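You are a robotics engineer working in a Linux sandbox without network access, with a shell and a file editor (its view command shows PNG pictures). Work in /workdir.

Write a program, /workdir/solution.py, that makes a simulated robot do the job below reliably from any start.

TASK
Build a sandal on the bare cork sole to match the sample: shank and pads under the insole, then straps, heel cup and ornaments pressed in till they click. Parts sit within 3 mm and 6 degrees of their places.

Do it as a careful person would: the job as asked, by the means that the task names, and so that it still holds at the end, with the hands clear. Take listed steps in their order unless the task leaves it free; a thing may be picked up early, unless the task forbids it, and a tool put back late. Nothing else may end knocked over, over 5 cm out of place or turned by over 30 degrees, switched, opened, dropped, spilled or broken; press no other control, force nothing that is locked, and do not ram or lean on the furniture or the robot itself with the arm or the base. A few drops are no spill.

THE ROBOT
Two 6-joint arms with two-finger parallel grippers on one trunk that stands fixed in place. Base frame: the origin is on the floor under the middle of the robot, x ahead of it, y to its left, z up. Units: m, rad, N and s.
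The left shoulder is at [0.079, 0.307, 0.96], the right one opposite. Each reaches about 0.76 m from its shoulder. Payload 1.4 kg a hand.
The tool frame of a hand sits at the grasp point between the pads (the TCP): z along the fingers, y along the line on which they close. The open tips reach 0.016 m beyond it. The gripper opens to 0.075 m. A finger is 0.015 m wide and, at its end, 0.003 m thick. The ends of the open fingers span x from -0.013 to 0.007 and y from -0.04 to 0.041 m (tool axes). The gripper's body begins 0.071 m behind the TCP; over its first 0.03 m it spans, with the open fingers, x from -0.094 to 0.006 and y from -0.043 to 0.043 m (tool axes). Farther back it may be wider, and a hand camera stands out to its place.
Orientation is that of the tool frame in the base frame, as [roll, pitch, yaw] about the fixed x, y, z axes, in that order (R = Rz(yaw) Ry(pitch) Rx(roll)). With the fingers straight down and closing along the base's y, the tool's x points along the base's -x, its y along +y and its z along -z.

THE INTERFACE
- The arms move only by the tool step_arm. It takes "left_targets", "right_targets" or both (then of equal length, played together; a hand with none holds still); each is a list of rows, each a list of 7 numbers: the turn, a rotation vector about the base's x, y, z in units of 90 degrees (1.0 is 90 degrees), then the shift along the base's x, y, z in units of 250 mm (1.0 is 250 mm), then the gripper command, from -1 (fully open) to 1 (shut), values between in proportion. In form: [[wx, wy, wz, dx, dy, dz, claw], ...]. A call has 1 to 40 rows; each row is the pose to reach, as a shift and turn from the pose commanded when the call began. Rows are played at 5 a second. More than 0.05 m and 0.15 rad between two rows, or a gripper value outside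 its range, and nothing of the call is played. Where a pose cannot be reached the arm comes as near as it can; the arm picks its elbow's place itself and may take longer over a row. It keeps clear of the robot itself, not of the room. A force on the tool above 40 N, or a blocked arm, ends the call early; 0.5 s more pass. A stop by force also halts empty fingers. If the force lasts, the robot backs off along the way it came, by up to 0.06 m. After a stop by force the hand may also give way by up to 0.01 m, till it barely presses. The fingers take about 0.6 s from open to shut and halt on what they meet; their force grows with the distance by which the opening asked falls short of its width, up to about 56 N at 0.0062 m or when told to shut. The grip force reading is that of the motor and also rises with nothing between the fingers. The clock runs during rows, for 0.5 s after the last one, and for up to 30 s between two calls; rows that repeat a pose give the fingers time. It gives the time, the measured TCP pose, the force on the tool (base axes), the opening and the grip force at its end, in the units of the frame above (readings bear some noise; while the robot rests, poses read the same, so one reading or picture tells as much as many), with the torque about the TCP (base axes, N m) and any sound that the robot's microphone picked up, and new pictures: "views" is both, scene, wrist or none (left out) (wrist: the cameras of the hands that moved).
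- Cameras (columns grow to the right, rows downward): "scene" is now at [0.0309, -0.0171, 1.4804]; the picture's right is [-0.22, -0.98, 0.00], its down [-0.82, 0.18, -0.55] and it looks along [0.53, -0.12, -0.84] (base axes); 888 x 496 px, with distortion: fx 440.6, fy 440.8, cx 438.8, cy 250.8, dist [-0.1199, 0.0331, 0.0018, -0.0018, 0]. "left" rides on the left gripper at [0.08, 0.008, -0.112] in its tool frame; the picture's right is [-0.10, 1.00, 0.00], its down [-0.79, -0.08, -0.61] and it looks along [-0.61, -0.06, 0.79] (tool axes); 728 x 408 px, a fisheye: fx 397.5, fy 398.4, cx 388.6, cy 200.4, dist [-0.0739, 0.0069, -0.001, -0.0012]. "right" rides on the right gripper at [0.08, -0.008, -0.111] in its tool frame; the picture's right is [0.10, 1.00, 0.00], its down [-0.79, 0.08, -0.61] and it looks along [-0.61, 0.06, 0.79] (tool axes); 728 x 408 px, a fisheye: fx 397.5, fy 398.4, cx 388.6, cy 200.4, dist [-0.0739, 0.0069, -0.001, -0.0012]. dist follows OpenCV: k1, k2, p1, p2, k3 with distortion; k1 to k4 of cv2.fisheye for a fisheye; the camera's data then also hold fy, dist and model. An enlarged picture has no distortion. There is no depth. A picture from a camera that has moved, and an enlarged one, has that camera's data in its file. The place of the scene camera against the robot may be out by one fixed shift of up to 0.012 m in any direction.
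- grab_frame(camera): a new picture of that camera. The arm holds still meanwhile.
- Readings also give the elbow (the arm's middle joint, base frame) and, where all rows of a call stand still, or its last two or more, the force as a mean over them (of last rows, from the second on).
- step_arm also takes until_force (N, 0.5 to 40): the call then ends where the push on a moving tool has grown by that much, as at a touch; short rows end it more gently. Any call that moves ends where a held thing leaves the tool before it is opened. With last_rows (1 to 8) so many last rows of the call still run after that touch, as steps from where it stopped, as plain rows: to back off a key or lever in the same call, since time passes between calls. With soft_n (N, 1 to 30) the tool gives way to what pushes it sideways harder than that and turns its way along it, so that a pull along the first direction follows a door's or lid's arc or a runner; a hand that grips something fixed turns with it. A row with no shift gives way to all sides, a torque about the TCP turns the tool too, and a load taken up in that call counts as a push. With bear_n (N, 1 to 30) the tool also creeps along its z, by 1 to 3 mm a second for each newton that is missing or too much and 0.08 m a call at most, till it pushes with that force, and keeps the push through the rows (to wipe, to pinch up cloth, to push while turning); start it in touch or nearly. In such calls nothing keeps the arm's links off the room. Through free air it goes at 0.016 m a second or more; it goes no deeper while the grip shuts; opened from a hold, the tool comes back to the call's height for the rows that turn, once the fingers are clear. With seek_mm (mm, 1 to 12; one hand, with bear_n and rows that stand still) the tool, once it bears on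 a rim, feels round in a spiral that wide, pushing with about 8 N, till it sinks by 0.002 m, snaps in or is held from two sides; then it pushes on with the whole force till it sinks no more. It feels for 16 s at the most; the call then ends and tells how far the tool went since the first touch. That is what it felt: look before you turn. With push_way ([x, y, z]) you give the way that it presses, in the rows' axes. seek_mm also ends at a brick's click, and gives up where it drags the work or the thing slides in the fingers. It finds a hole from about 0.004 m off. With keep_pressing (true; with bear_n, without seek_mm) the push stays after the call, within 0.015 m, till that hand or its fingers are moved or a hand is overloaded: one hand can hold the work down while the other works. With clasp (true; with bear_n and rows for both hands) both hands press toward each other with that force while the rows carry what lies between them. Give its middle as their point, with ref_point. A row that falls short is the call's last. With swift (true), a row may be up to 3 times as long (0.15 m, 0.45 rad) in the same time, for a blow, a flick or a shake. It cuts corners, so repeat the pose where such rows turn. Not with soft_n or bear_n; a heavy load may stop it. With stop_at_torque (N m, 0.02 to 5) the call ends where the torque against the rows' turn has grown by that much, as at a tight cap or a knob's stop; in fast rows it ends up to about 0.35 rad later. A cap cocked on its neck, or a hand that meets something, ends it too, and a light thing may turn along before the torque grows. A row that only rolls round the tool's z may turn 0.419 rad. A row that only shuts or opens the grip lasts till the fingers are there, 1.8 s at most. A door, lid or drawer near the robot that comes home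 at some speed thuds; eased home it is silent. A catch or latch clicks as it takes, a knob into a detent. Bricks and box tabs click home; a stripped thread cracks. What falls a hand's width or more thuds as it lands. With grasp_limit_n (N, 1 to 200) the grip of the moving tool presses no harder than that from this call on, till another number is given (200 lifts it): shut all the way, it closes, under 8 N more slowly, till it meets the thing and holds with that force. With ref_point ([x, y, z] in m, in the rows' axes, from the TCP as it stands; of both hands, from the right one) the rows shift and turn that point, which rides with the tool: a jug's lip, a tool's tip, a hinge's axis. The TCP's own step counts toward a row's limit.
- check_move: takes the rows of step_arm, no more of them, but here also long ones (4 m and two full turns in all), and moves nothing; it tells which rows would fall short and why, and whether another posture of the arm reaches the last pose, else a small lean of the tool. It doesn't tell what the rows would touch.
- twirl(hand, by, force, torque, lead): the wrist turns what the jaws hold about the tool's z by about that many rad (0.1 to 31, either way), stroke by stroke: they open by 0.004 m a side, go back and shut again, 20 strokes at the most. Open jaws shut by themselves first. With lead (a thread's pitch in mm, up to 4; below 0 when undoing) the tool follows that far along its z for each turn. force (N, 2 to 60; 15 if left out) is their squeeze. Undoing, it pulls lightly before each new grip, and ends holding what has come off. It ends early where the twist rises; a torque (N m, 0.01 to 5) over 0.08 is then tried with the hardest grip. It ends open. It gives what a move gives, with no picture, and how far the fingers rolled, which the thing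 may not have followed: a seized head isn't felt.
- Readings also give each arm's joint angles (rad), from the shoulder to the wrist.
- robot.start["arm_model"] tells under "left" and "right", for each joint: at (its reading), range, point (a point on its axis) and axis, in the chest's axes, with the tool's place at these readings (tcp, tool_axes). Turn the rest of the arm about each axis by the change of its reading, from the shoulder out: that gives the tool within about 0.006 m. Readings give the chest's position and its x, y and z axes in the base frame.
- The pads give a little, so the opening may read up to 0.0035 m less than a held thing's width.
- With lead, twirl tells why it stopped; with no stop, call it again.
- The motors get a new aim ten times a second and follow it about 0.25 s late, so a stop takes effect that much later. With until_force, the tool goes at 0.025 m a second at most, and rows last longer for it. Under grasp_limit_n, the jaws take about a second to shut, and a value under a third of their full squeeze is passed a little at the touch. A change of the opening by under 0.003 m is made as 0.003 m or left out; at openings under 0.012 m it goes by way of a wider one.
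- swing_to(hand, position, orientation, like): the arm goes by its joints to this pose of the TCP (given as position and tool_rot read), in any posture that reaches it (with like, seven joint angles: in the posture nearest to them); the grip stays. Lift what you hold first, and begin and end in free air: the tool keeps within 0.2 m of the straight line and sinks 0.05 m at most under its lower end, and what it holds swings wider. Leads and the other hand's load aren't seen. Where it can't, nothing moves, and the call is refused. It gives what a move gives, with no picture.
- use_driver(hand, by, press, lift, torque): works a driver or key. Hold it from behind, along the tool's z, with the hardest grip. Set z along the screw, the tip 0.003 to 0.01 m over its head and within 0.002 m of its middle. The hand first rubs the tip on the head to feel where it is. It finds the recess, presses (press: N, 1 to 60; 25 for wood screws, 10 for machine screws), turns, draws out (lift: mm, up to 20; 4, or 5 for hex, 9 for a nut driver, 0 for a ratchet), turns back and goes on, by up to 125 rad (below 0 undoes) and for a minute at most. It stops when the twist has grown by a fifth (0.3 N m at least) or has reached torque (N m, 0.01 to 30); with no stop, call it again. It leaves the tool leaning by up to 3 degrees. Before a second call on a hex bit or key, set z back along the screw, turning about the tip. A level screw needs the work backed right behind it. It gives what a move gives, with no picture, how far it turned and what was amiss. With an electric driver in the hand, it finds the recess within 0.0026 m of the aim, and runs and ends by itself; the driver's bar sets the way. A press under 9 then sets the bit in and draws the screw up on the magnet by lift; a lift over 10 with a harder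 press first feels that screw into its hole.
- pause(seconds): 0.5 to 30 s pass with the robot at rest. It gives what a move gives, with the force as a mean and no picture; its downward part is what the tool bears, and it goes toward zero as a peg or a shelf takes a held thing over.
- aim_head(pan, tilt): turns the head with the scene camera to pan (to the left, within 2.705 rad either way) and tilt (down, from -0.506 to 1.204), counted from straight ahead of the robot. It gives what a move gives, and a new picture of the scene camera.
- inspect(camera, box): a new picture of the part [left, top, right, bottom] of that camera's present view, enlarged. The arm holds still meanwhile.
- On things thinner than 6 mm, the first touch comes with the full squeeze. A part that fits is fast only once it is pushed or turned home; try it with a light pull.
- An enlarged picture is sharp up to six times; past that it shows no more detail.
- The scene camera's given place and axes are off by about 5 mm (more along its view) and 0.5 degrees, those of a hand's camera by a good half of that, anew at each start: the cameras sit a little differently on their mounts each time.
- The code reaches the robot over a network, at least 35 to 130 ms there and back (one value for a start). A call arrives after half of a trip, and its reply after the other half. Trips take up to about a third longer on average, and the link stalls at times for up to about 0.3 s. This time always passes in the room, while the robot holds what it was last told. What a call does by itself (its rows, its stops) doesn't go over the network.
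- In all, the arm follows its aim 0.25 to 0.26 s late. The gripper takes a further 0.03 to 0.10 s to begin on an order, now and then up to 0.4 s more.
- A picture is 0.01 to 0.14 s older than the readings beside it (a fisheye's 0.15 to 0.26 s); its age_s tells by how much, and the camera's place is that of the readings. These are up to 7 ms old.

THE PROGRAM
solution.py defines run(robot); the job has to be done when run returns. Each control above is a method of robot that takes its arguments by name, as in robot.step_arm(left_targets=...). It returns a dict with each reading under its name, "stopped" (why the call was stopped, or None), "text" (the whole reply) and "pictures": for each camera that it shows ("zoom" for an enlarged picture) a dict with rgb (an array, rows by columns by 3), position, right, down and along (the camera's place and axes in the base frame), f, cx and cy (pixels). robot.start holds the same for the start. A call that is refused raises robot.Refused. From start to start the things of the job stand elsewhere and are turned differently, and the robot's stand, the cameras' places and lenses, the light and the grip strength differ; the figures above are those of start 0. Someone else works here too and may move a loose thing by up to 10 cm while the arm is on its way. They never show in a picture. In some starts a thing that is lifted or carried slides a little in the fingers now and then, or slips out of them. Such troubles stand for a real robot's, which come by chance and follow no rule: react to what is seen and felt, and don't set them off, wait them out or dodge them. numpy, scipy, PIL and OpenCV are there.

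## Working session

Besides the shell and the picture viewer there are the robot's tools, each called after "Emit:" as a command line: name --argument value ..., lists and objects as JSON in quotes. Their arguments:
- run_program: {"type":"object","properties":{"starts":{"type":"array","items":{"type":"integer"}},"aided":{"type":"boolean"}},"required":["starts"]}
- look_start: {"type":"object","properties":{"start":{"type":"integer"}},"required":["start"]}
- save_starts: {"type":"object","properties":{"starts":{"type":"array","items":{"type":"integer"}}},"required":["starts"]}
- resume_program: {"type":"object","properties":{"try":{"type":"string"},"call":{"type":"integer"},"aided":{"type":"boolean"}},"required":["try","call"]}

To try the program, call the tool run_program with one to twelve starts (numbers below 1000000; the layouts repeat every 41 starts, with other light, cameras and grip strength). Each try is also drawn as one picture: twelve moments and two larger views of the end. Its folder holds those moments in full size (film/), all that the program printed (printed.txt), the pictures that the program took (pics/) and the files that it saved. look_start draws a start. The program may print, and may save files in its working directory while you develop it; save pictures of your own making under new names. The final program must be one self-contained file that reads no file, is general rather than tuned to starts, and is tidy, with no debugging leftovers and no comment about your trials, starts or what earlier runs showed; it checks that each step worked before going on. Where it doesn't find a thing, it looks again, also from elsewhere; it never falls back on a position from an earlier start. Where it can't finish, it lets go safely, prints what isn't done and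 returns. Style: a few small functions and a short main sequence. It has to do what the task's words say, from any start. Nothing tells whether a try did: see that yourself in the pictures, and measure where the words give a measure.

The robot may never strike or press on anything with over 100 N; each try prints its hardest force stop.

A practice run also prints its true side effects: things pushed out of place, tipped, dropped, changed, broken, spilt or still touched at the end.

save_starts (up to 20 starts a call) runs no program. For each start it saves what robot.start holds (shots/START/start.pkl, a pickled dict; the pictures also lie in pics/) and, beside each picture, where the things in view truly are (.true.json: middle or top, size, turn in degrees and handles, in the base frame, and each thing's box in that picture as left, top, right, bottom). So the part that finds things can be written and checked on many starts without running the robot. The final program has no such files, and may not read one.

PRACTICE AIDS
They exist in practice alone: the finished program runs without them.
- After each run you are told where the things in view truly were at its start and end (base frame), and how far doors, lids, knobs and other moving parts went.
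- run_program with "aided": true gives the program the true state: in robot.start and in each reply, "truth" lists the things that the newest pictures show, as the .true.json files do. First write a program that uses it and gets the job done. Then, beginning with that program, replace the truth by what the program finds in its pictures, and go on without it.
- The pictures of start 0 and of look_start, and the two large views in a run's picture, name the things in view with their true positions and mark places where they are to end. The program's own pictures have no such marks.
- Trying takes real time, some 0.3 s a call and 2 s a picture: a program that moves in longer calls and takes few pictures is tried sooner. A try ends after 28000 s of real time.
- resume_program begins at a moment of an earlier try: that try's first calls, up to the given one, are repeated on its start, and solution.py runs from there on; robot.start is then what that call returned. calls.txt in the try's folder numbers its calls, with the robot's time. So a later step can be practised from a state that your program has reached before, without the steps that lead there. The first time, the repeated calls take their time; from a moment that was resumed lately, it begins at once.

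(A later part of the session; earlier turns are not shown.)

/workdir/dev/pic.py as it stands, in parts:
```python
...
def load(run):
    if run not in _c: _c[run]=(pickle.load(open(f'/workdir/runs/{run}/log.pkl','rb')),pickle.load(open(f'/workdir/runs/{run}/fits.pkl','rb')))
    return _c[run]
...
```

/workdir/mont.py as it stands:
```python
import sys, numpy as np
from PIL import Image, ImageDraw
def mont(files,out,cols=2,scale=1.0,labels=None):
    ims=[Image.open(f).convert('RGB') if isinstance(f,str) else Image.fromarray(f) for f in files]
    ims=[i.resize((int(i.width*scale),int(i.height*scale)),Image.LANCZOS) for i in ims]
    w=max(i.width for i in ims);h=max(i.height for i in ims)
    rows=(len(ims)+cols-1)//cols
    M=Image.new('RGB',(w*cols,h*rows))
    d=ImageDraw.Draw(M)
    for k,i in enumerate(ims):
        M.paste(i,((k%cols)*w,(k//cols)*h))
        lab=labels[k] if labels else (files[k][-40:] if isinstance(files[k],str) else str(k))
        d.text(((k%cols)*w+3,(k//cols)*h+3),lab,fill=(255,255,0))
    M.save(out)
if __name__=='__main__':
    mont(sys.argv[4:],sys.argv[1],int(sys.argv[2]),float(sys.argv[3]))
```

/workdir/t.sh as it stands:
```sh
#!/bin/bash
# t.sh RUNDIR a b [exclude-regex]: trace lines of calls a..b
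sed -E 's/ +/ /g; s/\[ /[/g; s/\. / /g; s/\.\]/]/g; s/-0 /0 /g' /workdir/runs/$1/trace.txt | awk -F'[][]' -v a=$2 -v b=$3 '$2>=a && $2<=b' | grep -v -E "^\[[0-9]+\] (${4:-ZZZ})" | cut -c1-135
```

View /workdir/v/m.png

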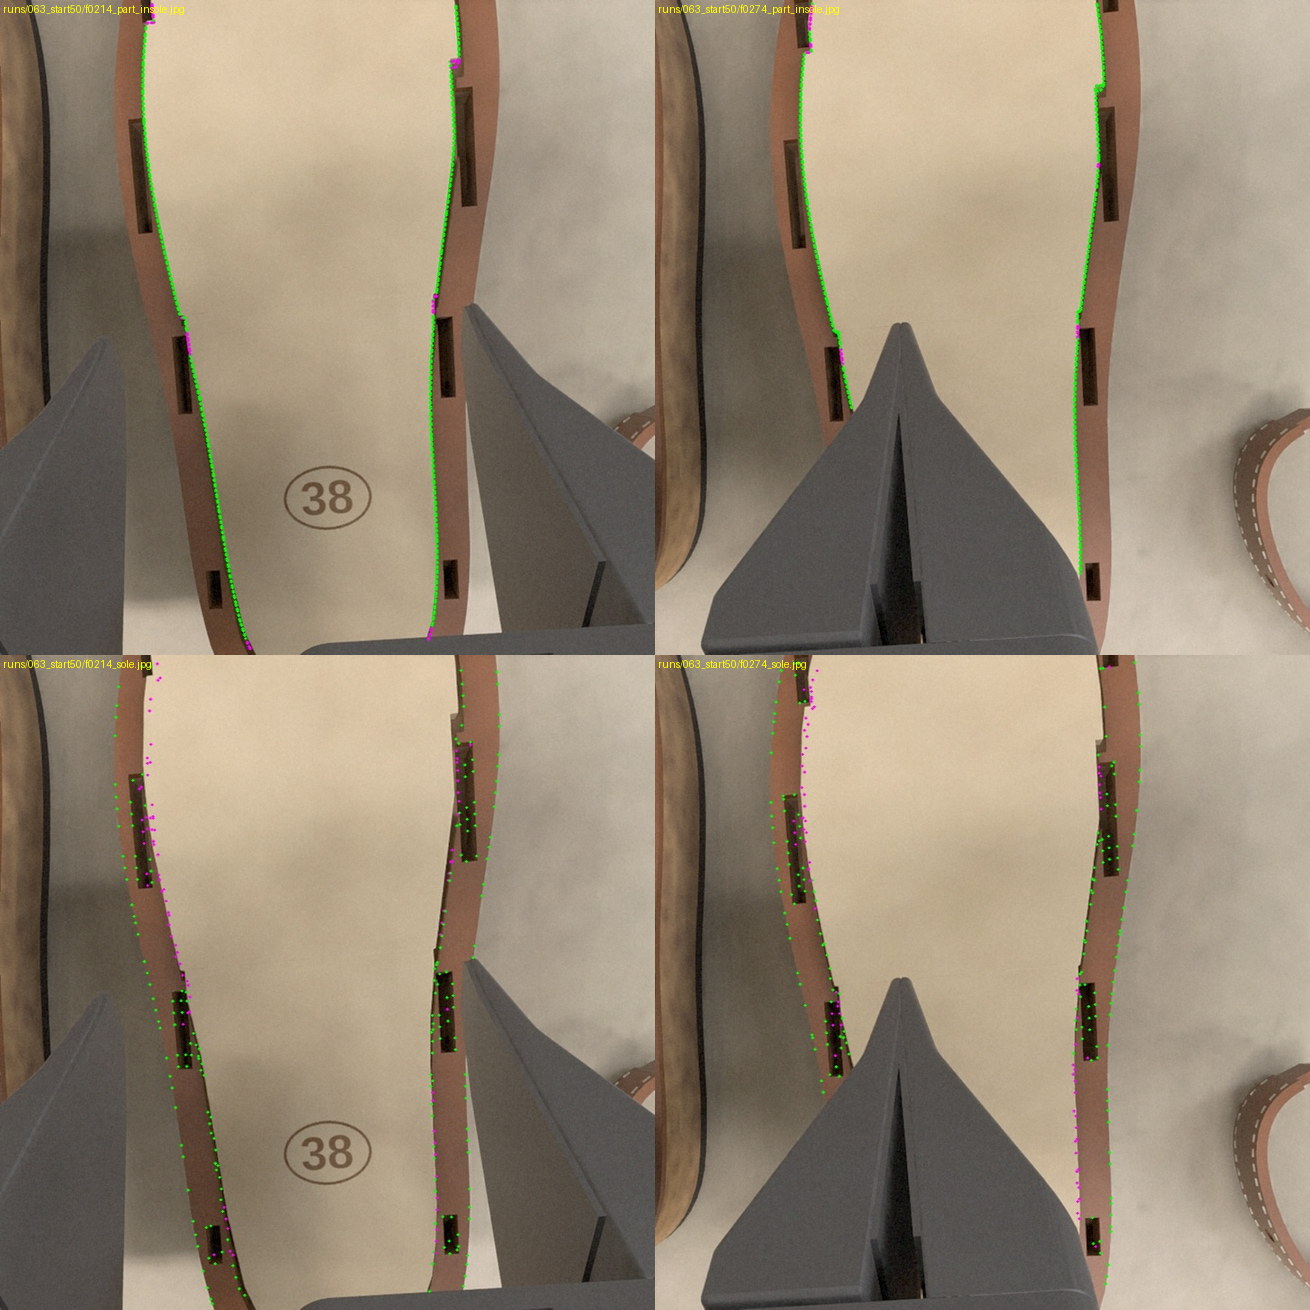

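```bash
cd /workdir && cat src/80_work.py src/50_arm.py
```

```text
# ---------------------------------------------------------------- taking and putting down

SQUEEZE = {"insole": 20, "heel pad": 20, "forefoot pad": 20}
SMALL = ("heel pad", "forefoot pad", *CARRIERS)


def approach(bench, name, plan):
    """Brings a hand close to the part and sees exactly where that lies. Gives the hand, the grasp and the tool's pose."""
    last = None
    for habit in (1, 4, 20, 40, 80, 80):
        hand, grasp, tool = plan.choose(bench.poses[name], bench.room(name), habit)
        off = gap(backed(tool, STANDOFF), hand.tool)
        if hand is last and np.linalg.norm(off[:3]) < 0.006 and np.linalg.norm(off[3:]) < 0.06:
            return hand, grasp, tool
        hand.opening = grasp.opening if hand is last else max(grasp.opening, 60)
        hovers, play = hand.inverse(np.array([backed(tool, by) for by in (STANDOFF, 0.05, 0.07, 0.09)]))
        clear = (play > 0.03) & (bench.room().clearance(hand, hovers, hand_balls(hand.opening))[0] > 0.01)
        hand.tried = hovers[:1]
        bench.travel(hand, hovers[0 if hand is last else np.flatnonzero(clear).max(initial=0)])
        watch(bench, hand, name, 0.008 if hand is last else 0.025, wide=hand is not last)
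        last = hand
    raise Trouble(f"the hand does not get to the {name}")


def held_points(hand):
    return apply(hand.tool @ hand.hold, few(SOLIDS[hand.held].points))


def check_hold(bench, hand, picture=None, spread=(0.001, 0.0003, 0.001, 0.01, 0.03, 0.01)):
    """Measures how the part sits between the fingers, where it may have slid. A small part's range takes a close look."""
    name, tool, wide = hand.held, hand.tool, picture is not None
    picture, solid = picture or hand.look(held_points(hand)), (CLOSE_UP if hand.grasp.final else SOLIDS)[name]
    T, others, pads = tool @ hand.hold, bench.in_view(hand, name), tool @ shift(0, 0, 0.012)

    def fits():
        slack = belief(T, pads, (0.004, 0.0005, 0.004, 0.04, 0.15, 0.04))
        rough = (Fit([(picture, others)], SOLIDS[name], T, slack, reaches(picture, tool, 5),
                     swung(picture, SOLIDS[name], T, reach, others[-1:])).T for reach in (0.002, 0.012))
        for guess in itertools.chain([T], rough):
            yield Fit([(picture, others)], solid, guess, belief(guess, pads, spread), reaches(picture, tool, 2), count=800)

    fit = best_fit(fits())
    trace("hold " + name, hand, picture, solid, fit, T, others)
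    if doubtful(name, fit, 0.4):
        raise Trouble(f"the {name} is not held as it should be")
    step, ray = middle_of(name, fit.T) - middle_of(name, T), unit(middle_of(name, T) - picture.T[:3, 3])
    slid = np.ptp(picture.pixels(apply(np.array([fit.T, T]), solid.points)), axis=0).max() / picture.scale(T[:3, 3])
    steady = wide and name in ("shank", *SMALL) and slid < 0.9 * MM
    hand.hold = inv(tool) @ (shift(step - ray * (ray @ step)) @ T if steady else fit.T)
    if wide and name in SMALL and not steady:
        check_hold(bench, hand, spread=(0.004, 0.0005, 0.004, 0.04, 0.1, 0.04))


def feel(hand, name, T, tool):
    """The shift from where a part seems to lie to where it is felt: on its top, or for a stud on the table beside it."""
    ray = unit(middle_of(name, T) - (hand.tool @ hand.mount)[:3, 3])
    opening, height = (hand.opening, TABLE_Z + lowest(name, T)) if name in STUDS else (0, top_of(name, T)[2])
    hand.grip(opening)
    touch = raised(tool, height - apply(tool, tips(0))[:, 2].min())
    hand.reach(backed(raised(touch, 0.007), 0.015), raised(touch, 0.007))
    hand.reach(raised(touch, -0.005), free=False)
    rise = np.clip((hand.tool - touch)[2, 3], -0.006, 0.006)
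    trace("felt", name, gap(hand.tool, touch)[:3] * 1000, hand.reading("ft_force"))
    hand.reach(raised(touch, rise + 0.006))
    return shift(rise * np.r_[ray[2] * ray[:2], 1])


def pick(bench, name, plan):
    hand, grasp, tool = approach(bench, name, plan)
    T, hand.opening = bench.poses[name], grasp.opening
    tilted = perched(name, T) or name not in STUDS and T[2, 2] < 0.99
    if tilted or name in UPPERS or name == "shank" and not grasp.final:
        hand.reach(backed(tool, 0.02), tool)
    else:
        tool = feel(hand, name, T, tool) @ tool
        hand.grip(grasp.opening)
        hand.reach(tool)
    for slack in np.linspace(1, 1.5, 6) * MM:
        off = gap(tool, hand.tool)
        trace("at grasp", off * 1000)
        if -0.6 < off[2] / slack < 1.1 and np.linalg.norm(off[:3]) < 2.2 * slack:
            break
        if off[2] < -8 * MM:
            hand.reach(raised(hand.tool, 0.02))
            raise Trouble("something is in the way of the fingers")
        hand.reach(tool)
    hand.held, hand.grasp, hand.origin = name, grasp, hand.tool
    hand.hold = shift((inv(hand.tool) @ tool)[:3, 3] * [1, 0, 1]) @ inv(grasp.T)
    del bench.poses[name]
    hand.grip(0, grasp_limit_n=SQUEEZE.get(name, 30))
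    trace("gripped", name, hand.width, grasp.width, hand.reading("finger_force"))
    if hand.width < 0.4 * grasp.width - 1:
        raise Trouble(f"the fingers missed the {name}")
    hand.reach(raised(tool, 0.025))
    check_hold(bench, hand, spread=(0.001, 0.0005, 0.001, *[0.02 if name in PADS else 0.04] * 3))
    return hand


def let_go(hand):
    """Opens the fingers and draws them back; gives the pose at which the part was left."""
    T, tool = hand.tool @ hand.hold, hand.tool
    hand.push(tool, T[:3, 3], 0 * UP, 1)
    hand.grip(max(hand.grasp.opening, 13))
    hand.held = None
    hand.reach(tool @ shift(0.008 * hand.grasp.away), tool @ shift(0.025 * hand.grasp.away))
    return T


def put_down(bench, hand, goal):
    name = hand.held
    bench.travel(hand, hand.inverse(raised(goal, 0.02) @ inv(hand.hold))[0])
    with contextlib.suppress(Trouble):
        check_hold(bench, hand)
    hand.reach(raised(goal, 0.005) @ inv(hand.hold), raised(goal, -0.003) @ inv(hand.hold), free=False)
    trace("put down", gap(hand.tool @ hand.hold, goal) * 1000)
    bench.poses[name] = settled(name, let_go(hand))
    bench.strayed |= {name} & set(CARRIERS)


def put_back(bench, hand):
    """Takes what the hand still holds to where it came from."""
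    hand.grip(0)
    if hand.width > 1:
        hand.reach(raised(hand.tool, 0.015))
        bench.travel(hand, hand.inverse(raised(hand.origin, 0.02))[0])
        hand.reach(raised(hand.origin, 0.006), hand.origin, free=False)


def empty(bench, hand, seated):
    """Frees a hand after a mishap; its part is put back unless it is seated."""
    if not seated:
        with contextlib.suppress(*MISHAPS):
            put_back(bench, hand)
    bench.poses[hand.held] = hand.tool @ hand.hold
    with contextlib.suppress(*MISHAPS):
        let_go(hand)
    hand.held = None


# ---------------------------------------------------------------- the arms

UPPER_ARM, FOREARM, FOREARM_BEND, WRIST = 0.264, np.hypot(0.245, 0.06), np.arctan2(0.06, 0.245), 0.074
WRIST_TO_TCP = np.array([0.044, 0, 0.1663])
JOINT_LIMITS = np.array([[-1.7, -1.536, 0.035, -1.536, -1.536, -2.059], [1.7, 2.059, 3.054, 1.536, 1.536, 2.059]])
LAGS = np.outer([-1, 1], [5, 15, 10, 8, 8, 6]) * 1e-3
STIFFNESS = np.array([80, 80, 80, 10, 10, 10.0])
TUCKED = np.array([0, -0.55, 2.0, 1.45, 0, 0])
MIDWAY = np.array([0, 0.53, 1.55, 1.05, 0, 0])
OPEN = 75
CLICKS = {"snap": 1, "pop": -1}


class Trouble(Exception):
    """A step did not go as planned."""


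class Missing(Trouble):
    """A thing was looked for everywhere in vain."""


MISHAPS = (Trouble, ValueError, IndexError, cv2.error)


class Arm:
    """Joints: base yaw, shoulder, elbow, wrist pitch, wrist yaw and roll."""

    def __init__(self, side):
        self.side, self.outward = side, 1 if side == "left" else -1
        self.base = np.array([0.06, 0.3 * self.outward, 0.96])

    def chain(self, joints):
        """The tool's pose, and a point on each joint's axis, and those axes."""
        yaw, shoulder, elbow, pitch, swing, roll = np.moveaxis(joints, -1, 0)
        heading, slope = turn(2, yaw), shoulder + elbow - np.pi / 2
        rises = np.stack([0 * yaw, np.pi / 2 - shoulder, FOREARM_BEND - slope, -slope - pitch], -1)[..., None]
        links = (np.cos(rises) * heading[..., None, :, 0] + np.sin(rises) * UP) * [[0.02], [UPPER_ARM], [FOREARM], [WRIST]]
        points = self.base + np.concatenate([0 * links[..., :1, :], links, 0 * links[..., :1, :]], -2).cumsum(-2)
        pitched = heading @ turn(1, slope + pitch)
        R = pitched @ turn(2, swing) @ turn(0, roll) @ turn(1, np.pi / 2)
        axes = np.stack([heading[..., 2], *[heading[..., 1]] * 3, pitched[..., 2], R[..., 2]], -2)
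        return pose(R, points[..., 5, :] + R @ WRIST_TO_TCP), points, axes

    def forward(self, joints):
        return self.chain(joints)[0]

    def jacobian(self, joints, point):
        _, points, axes = self.chain(joints)
        return np.c_[np.cross(axes, point - points), axes].T

    def inverse(self, T):
        """Joints for a pose of the tool, and by how much they keep from their limits and the elbow from being straight."""
        R = T[..., :3, :3]
        x, y, z = np.moveaxis(T[..., :3, 3] - R @ WRIST_TO_TCP - self.base, -1, 0)
        yaw = np.arctan2(y, x)
        M = turn(2, -yaw) @ R @ turn(1, -np.pi / 2)
        down = np.arctan2(-M[..., 2, 0], M[..., 0, 0])
        r, z = np.hypot(x, y) - 0.02 - WRIST * np.cos(down), z + WRIST * np.sin(down)
        d = np.hypot(r, z)
        shoulder = np.arctan2(r, z) - np.arccos(np.clip((UPPER_ARM ** 2 + d ** 2 - FOREARM ** 2) / (2 * UPPER_ARM * d), -1, 1))
        slope = FOREARM_BEND - np.arctan2(z - UPPER_ARM * np.cos(shoulder), r - UPPER_ARM * np.sin(shoulder))
        joints = np.stack([yaw, shoulder, slope - shoulder + np.pi / 2, down - slope,
                           np.arcsin(np.clip(M[..., 1, 0], -1, 1)), np.arctan2(-M[..., 1, 2], M[..., 1, 1])], -1)
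        room = np.minimum(joints - JOINT_LIMITS[0], JOINT_LIMITS[1] - joints).min(-1)
        return joints, np.minimum(room, joints[..., 2] - FOREARM_BEND - 0.27)


class Rig:
    """The robot's controls. Keeps the latest readings, and the sounds of parts that snap in or pop out."""

    def __init__(self, robot):
        self.robot, self.readings, self.clicks = robot, dict(robot.start), []

    def __call__(self, control, **arguments):
        try:
            reply = getattr(self.robot, control)(**arguments)
        except self.robot.Refused as refusal:
            raise Trouble(f"the robot refused: {refusal}") from refusal
        self.readings.update(reply)
        self.clicks += [CLICKS[sound] for sound in reply.get("heard", "").split(", ") if sound in CLICKS]
        return reply

    def clicked(self, since):
        """Whether the last that was heard, after so many clicks, was a part snapping home."""
        return self.clicks[since:][-1:] == [1]


class Hand(Arm):
    """Moves one arm. Its joints truly stand at their readings plus offsets, which its camera finds."""

    def __init__(self, rig, side):
        super().__init__(side)
        self.rig, self.nominal, self.offsets, self.opening = rig, Arm(side), np.zeros(6), OPEN
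        self.aim, self.lags = self.joints, LAGS
        self.held = self.grasp = self.hold = self.origin = None
        self.tried, self.failed = [], []
        self.lens = rig.readings["pictures"][side]
        self.mount = inv(self.read_pose) @ Picture(self.lens).T

    def adjust(self, offsets):
        """Takes on these offsets; in a middling posture they turn the tool without shifting it."""
        self.offsets = offsets
        self.base = self.nominal.base + (self.nominal.forward(MIDWAY) - self.nominal.forward(MIDWAY + offsets))[:3, 3]

    def reading(self, name):
        return self.rig.readings[f"{self.side}_{name}"]

    @property
    def width(self):
        return self.reading("width") / MM

    @property
    def read_pose(self):
        return pose(Rotation.from_euler("xyz", self.reading("tool_rot")).as_matrix(), self.reading("position"))

    @property
    def joints(self):
        yaw, shoulder, _, elbow, pitch, swing, roll = self.reading("joint angles")
        rough = np.array([-yaw * self.outward, shoulder, elbow, pitch, (swing - np.pi / 2) * self.outward, -roll * self.outward])
        T, weights = self.nominal.forward(rough), np.repeat([7, 0.7], 3)
        A = self.nominal.jacobian(rough, T[:3, 3]) * weights[:, None]
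        return rough + self.offsets + np.linalg.solve(A.T @ A + np.eye(6), A.T @ (weights * gap(self.read_pose, T)))

    @property
    def tool(self):
        return self.forward(self.joints)

    def synchronise(self):
        """Makes the commanded pose a known one."""
        T = self.read_pose
        self.aim = self.nominal.inverse(T)[0]
        self.rig("swing_to", hand=self.side, position=T[:3, 3].tolist(), orientation=list(self.reading("tool_rot")))

    def rows_to(self, corners, pace):
        """Joint positions along straight lines from the present aim through these, at most pace metres apart."""
        path = [self.aim + self.offsets]
        for corner in corners:
            tools = self.forward(np.linspace(path[-1], corner, 11))
            steps = inv(tools[:-1]) @ tools[1:]
            size = np.linalg.norm(np.r_[steps[:, :3, 3], 0.32 * rotvec(steps)], axis=1).max()
            path += list(np.linspace(path[-1], corner, int(10 * size / pace) + 2)[1:])
        return path[1:]

    def play(self, path, **options):
        """Commands these joint positions, in rows that are short enough; tells whether that went without a stop."""
        path = [np.clip(joints - self.offsets, *JOINT_LIMITS + [[0.01], [-0.01]]) + self.offsets for joints in path]
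        while path := self.rows_to(path, 0.046):
            aims, path = np.array(path[:20]) - self.offsets, path[20:]
            start, claw = self.forward(self.aim), 1 - 2 * self.opening / OPEN
            steps = [gap(T, start) for T in self.forward(aims)]
            rows = [np.r_[d[3:] / (np.pi / 2), d[:3] / 0.25, claw].tolist() for d in steps]
            reply, self.aim = self.rig("step_arm", **{f"{self.side}_targets": rows}, **options), aims[-1]
            if reply["stopped"] or "out of reach" in reply["text"]:
                self.synchronise()
            if "left the tool" in reply["text"]:
                raise Trouble("it slipped out of the fingers")
            if reply["stopped"]:
                return False
        return True

    def go(self, *corners, pace=0.04, free=True):
        """Moves through these joint positions, aiming past the last for a moment by as much as the joints trail."""
        sense = np.clip((corners[-1] - (corners[-2] if len(corners) > 1 else self.joints)) / 0.001, -1, 1)
        shares = (1 + np.outer([-1, 1], sense)) / 2
        path = self.rows_to([*corners[:-1], corners[-1] + (shares * self.lags).sum(0)], pace)
        if not self.play(path + path[-1:] * 2 + [corners[-1] + self.lags.mean(0)]):
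            raise Trouble("the arm was stopped")
        short = (corners[-1] - self.joints) * np.abs(sense) * free
        if np.linalg.norm(self.jacobian(self.joints, self.tool[:3, 3]) @ short * np.repeat([1, 0.25], 3)) > 0.025:
            self.play(self.rows_to([self.joints - 0.3 * short], pace))
            raise Trouble("the arm is held up")
        learnt = (0.3 + 0.4 * shares) * np.clip(short, -0.012, 0.012) * (self.joints[2] > 0.7)
        self.lags = np.clip(self.lags + learnt, LAGS - 0.014, LAGS + 0.014)

    def reach(self, *tools, free=True):
        """Moves the tool through these poses nearby."""
        self.go(*self.inverse(np.array(tools))[0], pace=0.01 if free else 0.004, free=free)

    def grip(self, opening, **options):
        self.opening = opening
        return self.play([self.aim + self.offsets] * 2, **options)

    def push(self, tool, point, force, rows=2):
        """Aims so far past a pose of the tool that it bears with this force on a point."""
        joints = self.inverse(tool)[0]
        aim = joints + self.lags.mean(0) + np.array(force) @ self.jacobian(joints, point)[:3] / STIFFNESS
        self.play(list(np.linspace(self.aim + self.offsets, aim, rows + 1)[1:]) + [aim] * 2)

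    def look(self, points):
        """An enlarged picture that takes in these points, as far as they lie in the clear part of the view."""
        eye = self.tool @ self.mount
        pixels = np.clip(raw_pixels(self.lens, apply(inv(eye), points)), (120, 15), (660, 300))
        low, high = pixels.min(0) - 14, pixels.max(0) + 14
        side = np.clip((high - low).max(), 130, 400)
        corner = np.clip((low + high - side) / 2, 0, np.array(self.lens["rgb"].shape[1::-1]) - side)
        shot = self.rig("inspect", camera=self.side, box=np.r_[corner, corner + side].astype(int).tolist())["pictures"]["zoom"]
        return Picture(shot, eye)
```

```bash
cd /workdir && sed -n 1,200p src/20_models.py | cut -c1-170 | head -150
```

```text
# ---------------------------------------------------------------- the things, measured in mm

TOP, FLOOR, TAB, STUD_PIN, BUCKLE_PIN = 34.0, 31.1, 9.5, 5.6, 3.9
OUTLINE = curve(np.array([
    (-0.7, -127.8), (-17.9, -122.3), (-26.6, -115.2), (-33.3, -104.1), (-37.2, -87.1), (-39.5, -59.7),
    (-41.7, -30.8), (-45.9, -1.4), (-48.9, 26.0), (-48.6, 48.6), (-44.4, 71.7), (-37.4, 91.2), (-27.2, 107.4),
    (-15.2, 119.1), (-3.3, 125.3), (8.7, 127.0), (18.4, 125.1), (28.0, 118.5), (37.1, 106.7), (44.6, 89.0),
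    (48.3, 68.9), (49.0, 44.9), (45.8, 20.4), (40.3, -9.2), (37.3, -34.7), (37.0, -63.7), (35.6, -88.6),
    (31.9, -104.3), (25.2, -115.3), (16.5, -122.4), (-0.7, -127.8)]), 91)[:-1]
SLOTS = {"heel cup": (-0.78, -82.0, 32.23, 10), "instep strap": (-2.0, -22.5, 34.94, 20),
         "wide strap": (-1.6, 29.7, 41.95, 28), "toe strap": (2.39, 73.8, 39.95, 12)}
POCKETS = {"shank": (oblong(14, 90), -1.62, -17.57, 6), "heel pad": (circle(17.85, n=32), -0.61, -90.86, 9),
           "forefoot pad": (oblong(52, 30, r=12), 0.38, 53.74, 9)}
PADS = {"heel pad": BLUE, "forefoot pad": GREEN}
ARCHES = {
    "toe strap": [(40.0, 9.5), (38.9, 16.3), (35.6, 22.1), (29.9, 27.0), (21.6, 30.7), (11.6, 33.1), (0, 34.0)],
    "wide strap": [(42.0, 9.5), (40.8, 23.1), (37.6, 33.5), (32.2, 41.7), (24.2, 47.5), (13.7, 50.6), (0, 51.8)],
    "instep strap": [(35.0, 9.5), (34.3, 29.3), (32.0, 46.4), (28.1, 59.8), (25.6, 64.7), (22.5, 68.6),
                     (18.7, 71.2), (14.2, 72.9), (0, 74.0)]}
STITCHES = {"toe strap": (24, 4.44), "wide strap": (31, 4.37), "instep strap": (37, 4.22)}
CUP_MIDDLE = 24
CUP_WALL = [(32.7, 46.9, 27.7), (31.9, 37.1, 37.0), (30.5, 27.8, 43.7), (28.0, 19.4, 48.6), (23.3, 11.6, 52.6),
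            (16.2, 5.1, 55.4), (7.4, 1.3, 56.9), (0, -0.1, 57.3)]


def mirrored(half):
    half = np.array(half, float)
    other = half[-2::-1].copy()
    other[:, 0] *= -1
    return np.r_[half, other]


def inset(by, from_slots):
    """The sole's outline drawn in by so much, with a notch where a slot comes near."""
    line = OUTLINE + by * loop_normals(OUTLINE)
    for x, y, half, width in SLOTS.values():
        ends = y + np.array([-1, 1]) * (width / 2 + 3 + from_slots)
        for side, end in itertools.product((-1, 1), ends):
            after = np.roll(line, -1, 0)
            i = np.flatnonzero(((line[:, 1] > end) != (after[:, 1] > end)) & (line[:, 0] * side > 0))[0]
            cuts = [line[i] + (after[i] - line[i]) * (end + d - line[i, 1]) / (after[i, 1] - line[i, 1])
                    for d in (0.01 * side, -0.01 * side)]
            if abs(cuts[0][0] - x) > half - 2 - from_slots:
                line = np.insert(line, i + 1, cuts, axis=0)
        beside = (line[:, 1] > ends[0]) & (line[:, 1] < ends[1])
        line[beside, 0] = x + np.clip(line[beside, 0] - x, 2 + from_slots - half, half - 2 - from_slots)
    return line


def sole_faces():
    slots = [oblong(10.8, 3.8, -0.75, -122.4)]
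    slots += [oblong(3.8, width + 0.8, x + side * half, y) for x, y, half, width in SLOTS.values() for side in (-1, 1)]
    pockets = [(shape * (1 + 1.15 / np.ptp(shape, axis=0)) + [x, y], FLOOR - depth)
               for shape, x, y, depth in POCKETS.values()]
    recess = inset(8.6, 0)
    faces = prism(OUTLINE, 0, 5.1, BLACK, False) + prism(OUTLINE, 5.1, 31, CORK, False)
    faces += prism(OUTLINE, 31, TOP, LEATHER, False) + flat(OUTLINE, TOP, LEATHER, [recess] + slots)
    faces += pit(recess, FLOOR, TOP, SHADE) + flat(recess, FLOOR, CORK, [shape for shape, _ in pockets])
    for slot in slots:
        faces += pit(slot, 24, TOP, SHADE) + flat(slot, 24, SHADE)
    for shape, low in pockets:
        faces += pit(shape, low, FLOOR, PIT) + flat(shape, low, PIT)
    return faces


def pad_faces(name):
    shape, depth = POCKETS[name][0], POCKETS[name][3]
    profile = ((0.9, 0), (0, 0.9), (0, depth - 0.9), (0.9, depth))
    return loft([level(shape - by * loop_normals(shape), z) for by, z in profile], PADS[name])


def tab_faces(width, x, y=0.0, angle=0.0):
    rings = [level(oblong(1.2, width - 2.8), 0), level(oblong(3, width), 2), level(oblong(3, width), TAB - 0.001)]
    return moved(loft(rings, LEATHER), pose(turn(2, angle), [x * MM, y * MM, 0]))


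def arch_of(name):
    line = curve(mirrored(ARCHES[name]), 2 * len(mirrored(ARCHES[name])) - 1)
    normals = normals_of(line)
    normals[[0, -1]] = (1, 0), (-1, 0)
    return line, normals


def strap_faces(name):
    width, (line, normals) = SLOTS[name][3], arch_of(name)
    rings = [[(x + i * nx * 1.48, j * (width / 2 + 2.95), z + i * nz * 1.48) for i, j in oblong(2, 2)]
             for (x, z), (nx, nz) in zip(line, normals)]
    return loft(rings, LEATHER) + tab_faces(width, line[0, 0]) + tab_faces(width, -line[0, 0])


def stitch_faces(name):
    (count, pitch), line = STITCHES[name], curve(mirrored(ARCHES[name]), 400)
    line += 1.55 * normals_of(line)
    run = np.r_[0, np.cumsum(np.linalg.norm(np.diff(line, axis=0), axis=1))]
    along, across = oblong(2.5, 0.9).T
    at = run[-1] / 2 + pitch * (np.arange(count)[:, None] - (count - 1) / 2) + along
    return [(THREAD, [np.c_[x, side * (SLOTS[name][3] / 2 + 0.8) - across, z]])
            for x, z in zip(*(np.interp(at, run, v) for v in line.T)) for side in (-1, 1)]


def cup_faces():
    wall = curve(mirrored(CUP_WALL), 29)
    rings = [[(*(point[:2] + i * normal * 1.37), z) for i, z in ((1, TAB), (-1, TAB), (-1, point[2]), (1, point[2]))]
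             for point, normal in zip(wall, normals_of(wall))]
    return loft(rings, LEATHER) + tab_faces(10, 32.23, 40.5) + tab_faces(10, -32.23, 40.5) + tab_faces(10, 0, 0, np.pi / 2)


def stud_faces(radius, dome, pin, material, wall):
    cap = [(dome * np.cos(a), 10.66 + 4 * np.sin(a)) for a in np.radians([0, 25, 50, 72])]
    body = lathe([(radius, STUD_PIN), (radius, 10.65)] + cap, material)
    return ([(wall, loops) for _, loops in body[:24]] + body[24:]
            + lathe([(pin - 1.05, 0), (pin, 1.7), (pin, STUD_PIN - 0.001)], wall, 12))


def buckle_faces():
    half = mirrored([(25.4, 0), (24.5, 5.4), (21.6, 8.55), (16.0, 11.0), (9.6, 12.0), (0, 10.85)])
    line, section = curve(np.r_[half, -half[1:]], 41)[:-1], mirrored([(2.26, 0), (2.43, 0.75), (2.1, 2.2), (1.2, 3.2), (0, 3.5)])

    def swept(profile):
        plan = line[:, None] + profile[:, :1] * loop_normals(line)[:, None]
        rings = np.dstack([plan, 3.8 + profile[:, 1] - 4.1 * (plan[..., 0] / 25) ** 2])
        return loft(np.r_[rings, rings[:1]], GOLD, False)

    underside = [face for face in swept(np.array([(2.26, -0.05), (-4.3, -0.05)])) if area_vector(face[1][0])[2] < 0]
    faces = swept(section) + underside + prism(oblong(21.65, 10.8), BUCKLE_PIN, 6.3, GOLD)
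    faces += prism(oblong(6.9, 18), BUCKLE_PIN + 0.1, 6.55, GOLD)
    faces += sum((flat(oblong(20, 2.4, 0, y, 1.1, 2), 6.6, STEEL) for y in (-3.73, 0, 3.73)), [])
    return faces + sum((lathe([(0.1, 0), (1.35, 1.3), (0.85, 1.35), (0.85, BUCKLE_PIN - 0.01)], STEEL, 8, x) for x in (-7, 7)), [])


def stand_faces():
    posts = prism(circle(6, 0, 7, 12), 6.01, 18, WOOD) + prism(circle(5, 0, 45, 12), 6.01, 18, WOOD)
    return prism(oblong(50, 150), 0, 6, WOOD) + prism(oblong(18, 64, 0, -38), 6.01, 18, WOOD) + posts


def sign_faces():
    card = np.array([(-19.5, -45, 2), (-1.1, -45, 48), (-1.1, 45, 48), (-19.5, 45, 2)])
    return loft([[(-20, y, 0), (20, y, 0), (0, y, 50)] for y in (-48, 48)], WOOD) + [(CARD, [card])]


def seat(x, y, z):
    return shift(x * MM, y * MM, z * MM)


def on_strap(name, pin):
    return SEATS[name] @ seat(0, 0, ARCHES[name][-1][1] + 1.5 - pin)
```

```bash
cd /workdir && python3 - <<'E'
import pickle,glob,numpy as np
for r in ('063_start58','063_start68','063_start48'):
    f=sorted(glob.glob(f'runs/{r}/state*.pkl'),key=lambda s:int(s.split('state')[1][:-4]))[0]
    import sys; sys.path[:0]=['.','dev']
    import sol
    st=pickle.load(open(f,'rb')); print(r,st['table'].round(3).tolist(),st['correction'][:3,3].round(4),list(st['poses']))
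E
./t.sh 063_start68 490 600 "aim|calibration|sole|sample|sign|stand|buckle|small|large|even" | head -40; echo; ./t.sh 063_start48 395 503 "aim|calibration|sole|sample|sign|stand|buckle|small|large|even|at gr" | head -60
```

```text
063_start58 [[0.179, -0.486], [0.599, 0.714]] [ 0.0072 -0.006   0.    ] ['sole', 'sample', 'insole', 'rest', 'forefoot pad', 'shank', 'block', 'buckle', 'stand', 'sign', 'wide strap', 'heel cup', 'instep strap', 'toe strap', 'large stud', 'small stud']
063_start68 [[0.369, -0.437], [0.789, 0.763]] [ 0.001  -0.0015  0.    ] ['sole', 'sample', 'insole', 'rest', 'heel pad', 'forefoot pad', 'shank', 'block', 'buckle', 'stand', 'sign', 'wide strap', 'instep strap', 'toe strap', 'heel cup', 'large stud', 'small stud']
063_start48 [[0.267, -0.536], [0.687, 0.664]] [ 0.0033 -0.0037  0.    ] ['sole', 'sample', 'insole', 'rest', 'heel pad', 'forefoot pad', 'buckle', 'shank', 'block', 'stand', 'sign', 'instep strap', 'wide strap', 'toe strap', 'heel cup', 'small stud', 'large stud']
[496] instep strap l q 0.83 n 232 [4.3 -7.2 2.9 -0.3 -0.3 -3.4]
[498] instep strap l q 0.79 n 233 [-0.4 -0.2 1.8 0.1 -1 0 ]
[499] at grasp [0.1 -0.2 0.8 -2 -8.4 2.5]
[500] gripped instep strap 25.7 25.900001999970105 26.9
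[502] hold instep strap l q 0.75 n 544 [-0.2 0 -0.1 -0.1 0.5 0.1]
[506] hold instep strap l q 0.76 n 544 [0 0.1 0 0.1 -0.1 0 ]
[508] hold instep strap l q 0.76 n 544 [0 -0.1 0 0 0 0 ]
[510] hold instep strap l q 0.76 n 543 [0 0 0 0 0 -0]
[512] hold instep strap l q 0.76 n 547 [-0.1 0 0.1 0 0.1 0.1]
[513] landed [1.5 0.1 3 -1 -0.3 0.2]
[515] down [1.7 0.7 3 -0.6 -0.2 0.5] TRUE [1.8 0.9 2.3] yaw 1.0 tilt 4
[518] hold instep strap l q 0.75 n 549 [0.1 0.1 -0.1 0.1 0 0 ]
[520] hold instep strap l q 0.76 n 570 [0 -0.1 0 -0.1 0 0 ]
[522] hold instep strap l q 0.80 n 567 [0 0 0 0 0 0]
[524] hold instep strap l q 0.74 n 569 [0.1 -0.1 0 0 0 -0.1]
[526] hold instep strap l q 0.75 n 548 [0 0.2 0 0.2 0 0 ]
[528] hold instep strap l q 0.75 n 545 [0 0 0 -0.1 0 0 ]
[529] landed [1.3 -1.3 1.8 -0.9 -0.6 -0.1]
[531] down [-0.6 3.1 -2.3 1.4 -0.1 -0.2] TRUE [-0.2 1.9 -2.7] yaw 0.0 tilt 2
[533] pressed 12 [-0.8 2.8 0.7 1.7 0 -0.2] [1.4, -0.8, 11.8] 0 TRUE [-0.2 1.9 0.8] yaw 0.0 tilt 2
[534] pressed 19 [-1.4 2.5 -0.7 1.8 0.2 -0.2] [-1.7, -1.0, 17.7] 0 TRUE [-0.2 1.9 0.8] yaw 0.0 tilt 2
[535] pressed 24 [-1.9 1.5 -2.6 1.9 0.3 -0.3] [-1.9, -1.0, 24.3] 1 TRUE [-0.2 0.9 -0.2] yaw 0.0 tilt 0
[539] BUILT instep strap TRUE [-0.2 0.9 -0.2] yaw 0.0 tilt 0
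[539] CHECKPOINT instep strap t 1019.2 wall 941
[542] heel cup l q 0.02 n 389 [-3.4 -23.4 -0.5 -0.4 1.7 1.7]
[542] TROUBLE the heel cup is not where it was
[547] scan [52.2 9.5 74 ] {}
[562] scan [46.9 7.1 74 ] {}
[567] scan [46.9 25.5 74 ] {}
[572] scan [46.9 -11.3 74 ] {}
[577] scan [66.9 25.5 74 ] {}
[582] scan [66.9 -11.3 74 ] {}
[586] scan [46.9 43.9 74 ] {}
[588] scan [66.9 43.9 74 ] {}
[592] scan [46.9 -29.7 74 ] {}
[595] scan [66.9 -29.7 74 ] {}
[599] scan [46.9 62.3 74 ] {}
[599] TROUBLE the heel cup is nowhere to be seen

[395] landed [0 -0.1 -1.2 -0.8 0 -0.1]
[397] down [-0.1 0.5 -6.3 -0.2 0.5 -0.1] TRUE [0.8 -0.2 -5.7] yaw 0.0 tilt 2
[399] pressed 12 [0.4 0.6 -0.9 0.1 0.4 -0.1] [1.8, -0.4, 11.1] 0 TRUE [0.8 -0.2 0.8] yaw 0.0 tilt 2
[400] pressed 19 [-1.4 0.6 -3.4 0.1 0.2 -0.2] [-2.3, 0.7, 16.5] 1 TRUE [-0.2 -0.2 -0.2] yaw 0.0 tilt 0
[404] BUILT instep strap TRUE [-0.2 -0.2 -0.2] yaw 0.0 tilt 0
[404] CHECKPOINT instep strap t 789.4 wall 762
[408] heel cup r q 0.94 n 451 [-1.1 2.3 -4.1 -0.5 0.2 -0.4]
[410] heel cup r q 0.05 n 455 [-8.7 1.3 0.7 1.5 0.2 1 ]
[410] TROUBLE the heel cup is not where it was
[412] scan [33.2 -15.3 74 ] {'heel cup': array([336., -235., 761])}
[415] heel cup r q 0.96 n 448 [-0.8 3.4 -5.8 -0.7 0.5 -0.2]
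[417] heel cup r q 0.94 n 449 [-0.3 1.6 1.4 0.3 -0.2 0 ]
[420] gripped heel cup 67.0 68.13250205314193 29.3
[422] hold heel cup r q 0.89 n 672 [-0.3 0 0.5 0 0.5 0.1]
[424] hold heel cup r q 0.97 n 670 [0 0.2 0.1 0.2 -0.1 0 ]
[425] put down [0 -0.1 -2.7 1.6 -3.5 -1.3]
[431] heel cup r q 0.94 n 452 [0.8 -3.4 -0.4 -1.1 1.1 -0.2]
[433] heel cup r q 0.93 n 453 [-0.3 1.3 -0.2 0.3 0.3 0.2]
[435] gripped heel cup 67.0 68.13250205314193 29.7
[437] hold heel cup r q 0.92 n 698 [-0.2 1 0.1 0.1 0.2 -0.4]
[440] hold heel cup r q 0.89 n 684 [0 0.2 0 -0.2 -0.1 0.1]
[441] put down [2.5 1.2 1.8 6.5 -8.5 -1 ]
[449] heel cup l q 0.89 n 379 [-1.1 -5.7 -2.2 0.2 0.3 -0.7]
[451] heel cup l q 0.88 n 368 [-0.4 0.7 0.5 -0.2 -0.1 0.1]
[456] gripped heel cup 61.699999999999996 62.45175094236151 28.2
[458] hold heel cup l q 0.96 n 538 [-0.6 0.8 0.3 0.3 0.3 0.9]
[460] TROUBLE it slipped out of the fingers
[467] scan [47.1 23.2 74 ] {}
[470] scan [56.7 15.6 74 ] {}
[472] scan [36.7 15.6 74 ] {}
[475] scan [56.7 34 74 ] {}
[477] scan [36.7 34 74 ] {}
[481] scan [56.7 -2.8 74 ] {}
[483] scan [36.7 -2.8 74 ] {}
[487] scan [56.7 52.4 74 ] {}
[490] scan [36.7 52.4 74 ] {}
[494] scan [56.7 -21.2 74 ] {}
[496] scan [36.7 -21.2 74 ] {}
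[499] scan [56.7 -39.6 74 ] {}
[502] scan [36.7 -39.6 74 ] {}
[502] TROUBLE the heel cup is nowhere to be seen
[503] END shank TRUE [0 -0.2 -0.1] yaw 0.0 tilt 0
[503] END heel pad TRUE [0.5 -0.4 -0.6] yaw 72.0 tilt 0
[503] END forefoot pad TRUE [-0.5 0.1 -0.6] yaw -1.0 tilt 0
[503] END insole TRUE [1 -1 -0.1] yaw 0.0 tilt 0
[503] END toe strap TRUE [-0.2 0.2 -0.2] yaw 0.0 tilt 0
[503] END wide strap TRUE [-0.7 0 -0.1] yaw 0.0 tilt 0
[503] END instep strap TRUE [-0.2 -0.2 -0.2] yaw 0.0 tilt 0
[503] END heel cup TRUE [-79.3 1.8 -29.1] yaw 30.0 tilt 91
[503] END small stud TRUE [-102.2 -85.8 -54.6] yaw -21.0 tilt 0
[503] END buckle TRUE [48.3 -330 -54.9] yaw -12.0 tilt 0
[503] END large stud TRUE [-45.2 -323.2 -94.6] yaw 27.0 tilt 0
[503] WALL 1007 MB 442
```

```bash
cd /workdir && cat dev/pic.py | head -60; sed -n 150,200p src/20_models.py | cut -c1-170
```

```text
import sys,pickle,glob; sys.path[:0]=['/workdir','/workdir/dev']
from sol import *
np.set_printoptions(precision=2,suppress=True,linewidth=200)
_c={}
def load(run):
    if run not in _c: _c[run]=(pickle.load(open(f'/workdir/runs/{run}/log.pkl','rb')),pickle.load(open(f'/workdir/runs/{run}/fits.pkl','rb')))
    return _c[run]
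def pic(run,n,what=None):
    L,F=load(run); f=[f for f in F if f[0]==n and (what is None or f[1]==what)][0]
    p=Picture.__new__(Picture); p.__dict__.update(f[2]); p.blurs={}; p.rgb=cv2.imdecode(L[n]['pictures']['zoom']['jpg'],1)
    return p,f
def state(run,n):
    k=max(k for k in (int(s.split('state')[-1][:-4]) for s in glob.glob(f'/workdir/runs/{run}/state*.pkl')) if k<=n)
    return pickle.load(open(f'/workdir/runs/{run}/state{k}.pkl','rb'))
def draw(p,solid,T,others=(),crop=True,size=400):
    o=Outline(p,solid,T,others,700); im=(255*(p.rgb/255.)**.7).astype(np.uint8)
    px=p.pixels(apply(T,solid.points)); c=(px.min(0)+px.max(0))/2; r=np.ptp(px,axis=0).max()*.65; s=size/2/r
    im=cv2.warpAffine(im,np.array([[s,0,size/2-s*c[0]],[0,s,size/2-s*c[1]]]),(size,size),flags=cv2.INTER_CUBIC)
    if len(o.points):
        off,pw=o.measure(p,3)
        for x,u,b,pl in zip(o.pixels,off,pw,o.plain): cv2.circle(im,tuple((((x-c)*s+size/2)*16).astype(int)),16,(0,255,0) if abs(u)<1.5 and b>.3 else (0,128,255) if pl else (255,0,255),-1,cv2.LINE_AA,4)
    return im[...,::-1]

SEATS = {name: seat(x, y, FLOOR - depth) for name, (_, x, y, depth) in POCKETS.items()}
SEATS["insole"] = seat(0, 0, FLOOR)
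SEATS.update({name: seat(*SLOTS[name][:2], TOP - TAB) for name in ARCHES})
SEATS["heel cup"] = seat(-0.77, -122.4, TOP - TAB)
CARRIERS = {"small stud": "toe strap", "buckle": "wide strap", "large stud": "instep strap"}
INLAYS, UPPERS = (*POCKETS, "insole"), (*ARCHES, "heel cup")
PINS = {"small stud": STUD_PIN, "buckle": BUCKLE_PIN, "large stud": STUD_PIN}
SEATS.update({name: on_strap(strap, PINS[name]) for name, strap in CARRIERS.items()})

FACES = {"shank": prism(POCKETS["shank"][0], 0, 6, STEEL), **{name: pad_faces(name) for name in PADS}}
FACES.update({name: strap_faces(name) for name in ARCHES})
FACES.update({
    "sole": sole_faces(), "insole": prism(inset(9.6, 1), 0, 4, BEIGE), "heel cup": cup_faces(),
    "small stud": stud_faces(7, 5.1, 2.1, GOLD, GOLD), "large stud": stud_faces(11, 8, 3, SILVER, MIRROR), "buckle": buckle_faces(),
    "stand": stand_faces(), "block": prism(oblong(50, 30), 0, 12, WOOD), "rest": prism(oblong(30, 220), 0, 14, WOOD),
    "sign": sign_faces()})


@functools.lru_cache(maxsize=20)
def sandal(parts):
    """The sole with these parts in their places."""
    shown = [name for name in parts if name not in POCKETS or "insole" not in parts]
    return Solid(FACES["sole"] + [face for name in shown for face in moved(FACES[name], SEATS[name])])


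FACES["sample"] = [(m, [loop[::-1] * [-1, 1, 1] for loop in loops]) for m, loops in sandal(tuple(SEATS)).faces]
SOLIDS = {name: Solid(faces) for name, faces in FACES.items()}
CLOSE_UP = {**SOLIDS, **{name: Solid(FACES[name] + stitch_faces(name)) for name in ARCHES},
            **{name: Solid(prism(0.978 * POCKETS[name][0], 0, 9, colour)) for name, colour in PADS.items()}}

FINGER_RINGS = [(16, 4.2, -3.8, 0.1, 1.8), (15.5, 6, -5.4, 0.1, 2.7), (2, 6, -17.7, 0.1, 5.2), (-11.4, 6.1, -29.9, 0.9, 7.6),
                (-24.3, 6.2, -41, 1.6, 12.9), (-47.6, 6.3, -63, 3, 22.6), (-62, 6.4, -90, 3.6, 25)]


def tips(opening):
    """Corners of the pads' ends in the tool frame; they reach a little beyond what shows of the fingers."""
    return np.array([(x, y * (opening / 2 + 3), 17.2) for x in (-7.7, 7.7) for y in (-1, 1)]) * MM


@functools.lru_cache(maxsize=40)
def fingers(opening):
    """Both fingers and the gripper's body in the tool frame, at this opening in mm."""
    faces = prism(oblong(100, 86, -44), -90, -63, FINGER)
    for side in (-1, 1):
        faces += loft([[(x, side * (opening / 2 + y), z)
                        for x, y in ((front, inner), (front, outer), (back, min(outer, inner + 3)), (back, inner))]
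                       for z, front, back, inner, outer in FINGER_RINGS], FINGER)
    return Solid(faces)
```

```bash
cd /workdir && R=runs/063_start68; S=runs/063_start48; ls $R/pics | awk -F_ '$1>=540 && $1<=568' | grep png | tr '\n' ' '; ls $S/pics | awk -F_ '$1>=460 && $1<=478' | grep png | tr '\n' ' '; python3 mont.py v/m.png 3 0.6 $R/pics/547_zoom.png $R/pics/562_zoom.png $R/pics/572_zoom.png $S/pics/467_zoom.png $S/pics/472_zoom.png $S/pics/477_zoom.png
```

```text
546_zoom.png 548_zoom.png 552_zoom.png 556_zoom.png 558_zoom.png 560_zoom.png 562_zoom.png 565_zoom.png 568_zoom.png 461_zoom.png 463_zoom.png 468_zoom.png 470_zoom.png 477_zoom.png Traceback (most recent call last):
  File "/workdir/mont.py", line 16, in <module>
    mont(sys.argv[4:],sys.argv[1],int(sys.argv[2]),float(sys.argv[3]))
    ~~~~^^^^^^^^^^^^^^^^^^^^^^^^^^^^^^^^^^^^^^^^^^^^^^^^^^^^^^^^^^^^^^
  File "/workdir/mont.py", line 4, in mont
    ims=[Image.open(f).convert('RGB') if isinstance(f,str) else Image.fromarray(f) for f in files]
         ~~~~~~~~~~^^^
    fp = builtins.open(filename, "rb")
FileNotFoundError: [Errno 2] No such file or directory: 'runs/063_start68/pics/547_zoom.png'
```

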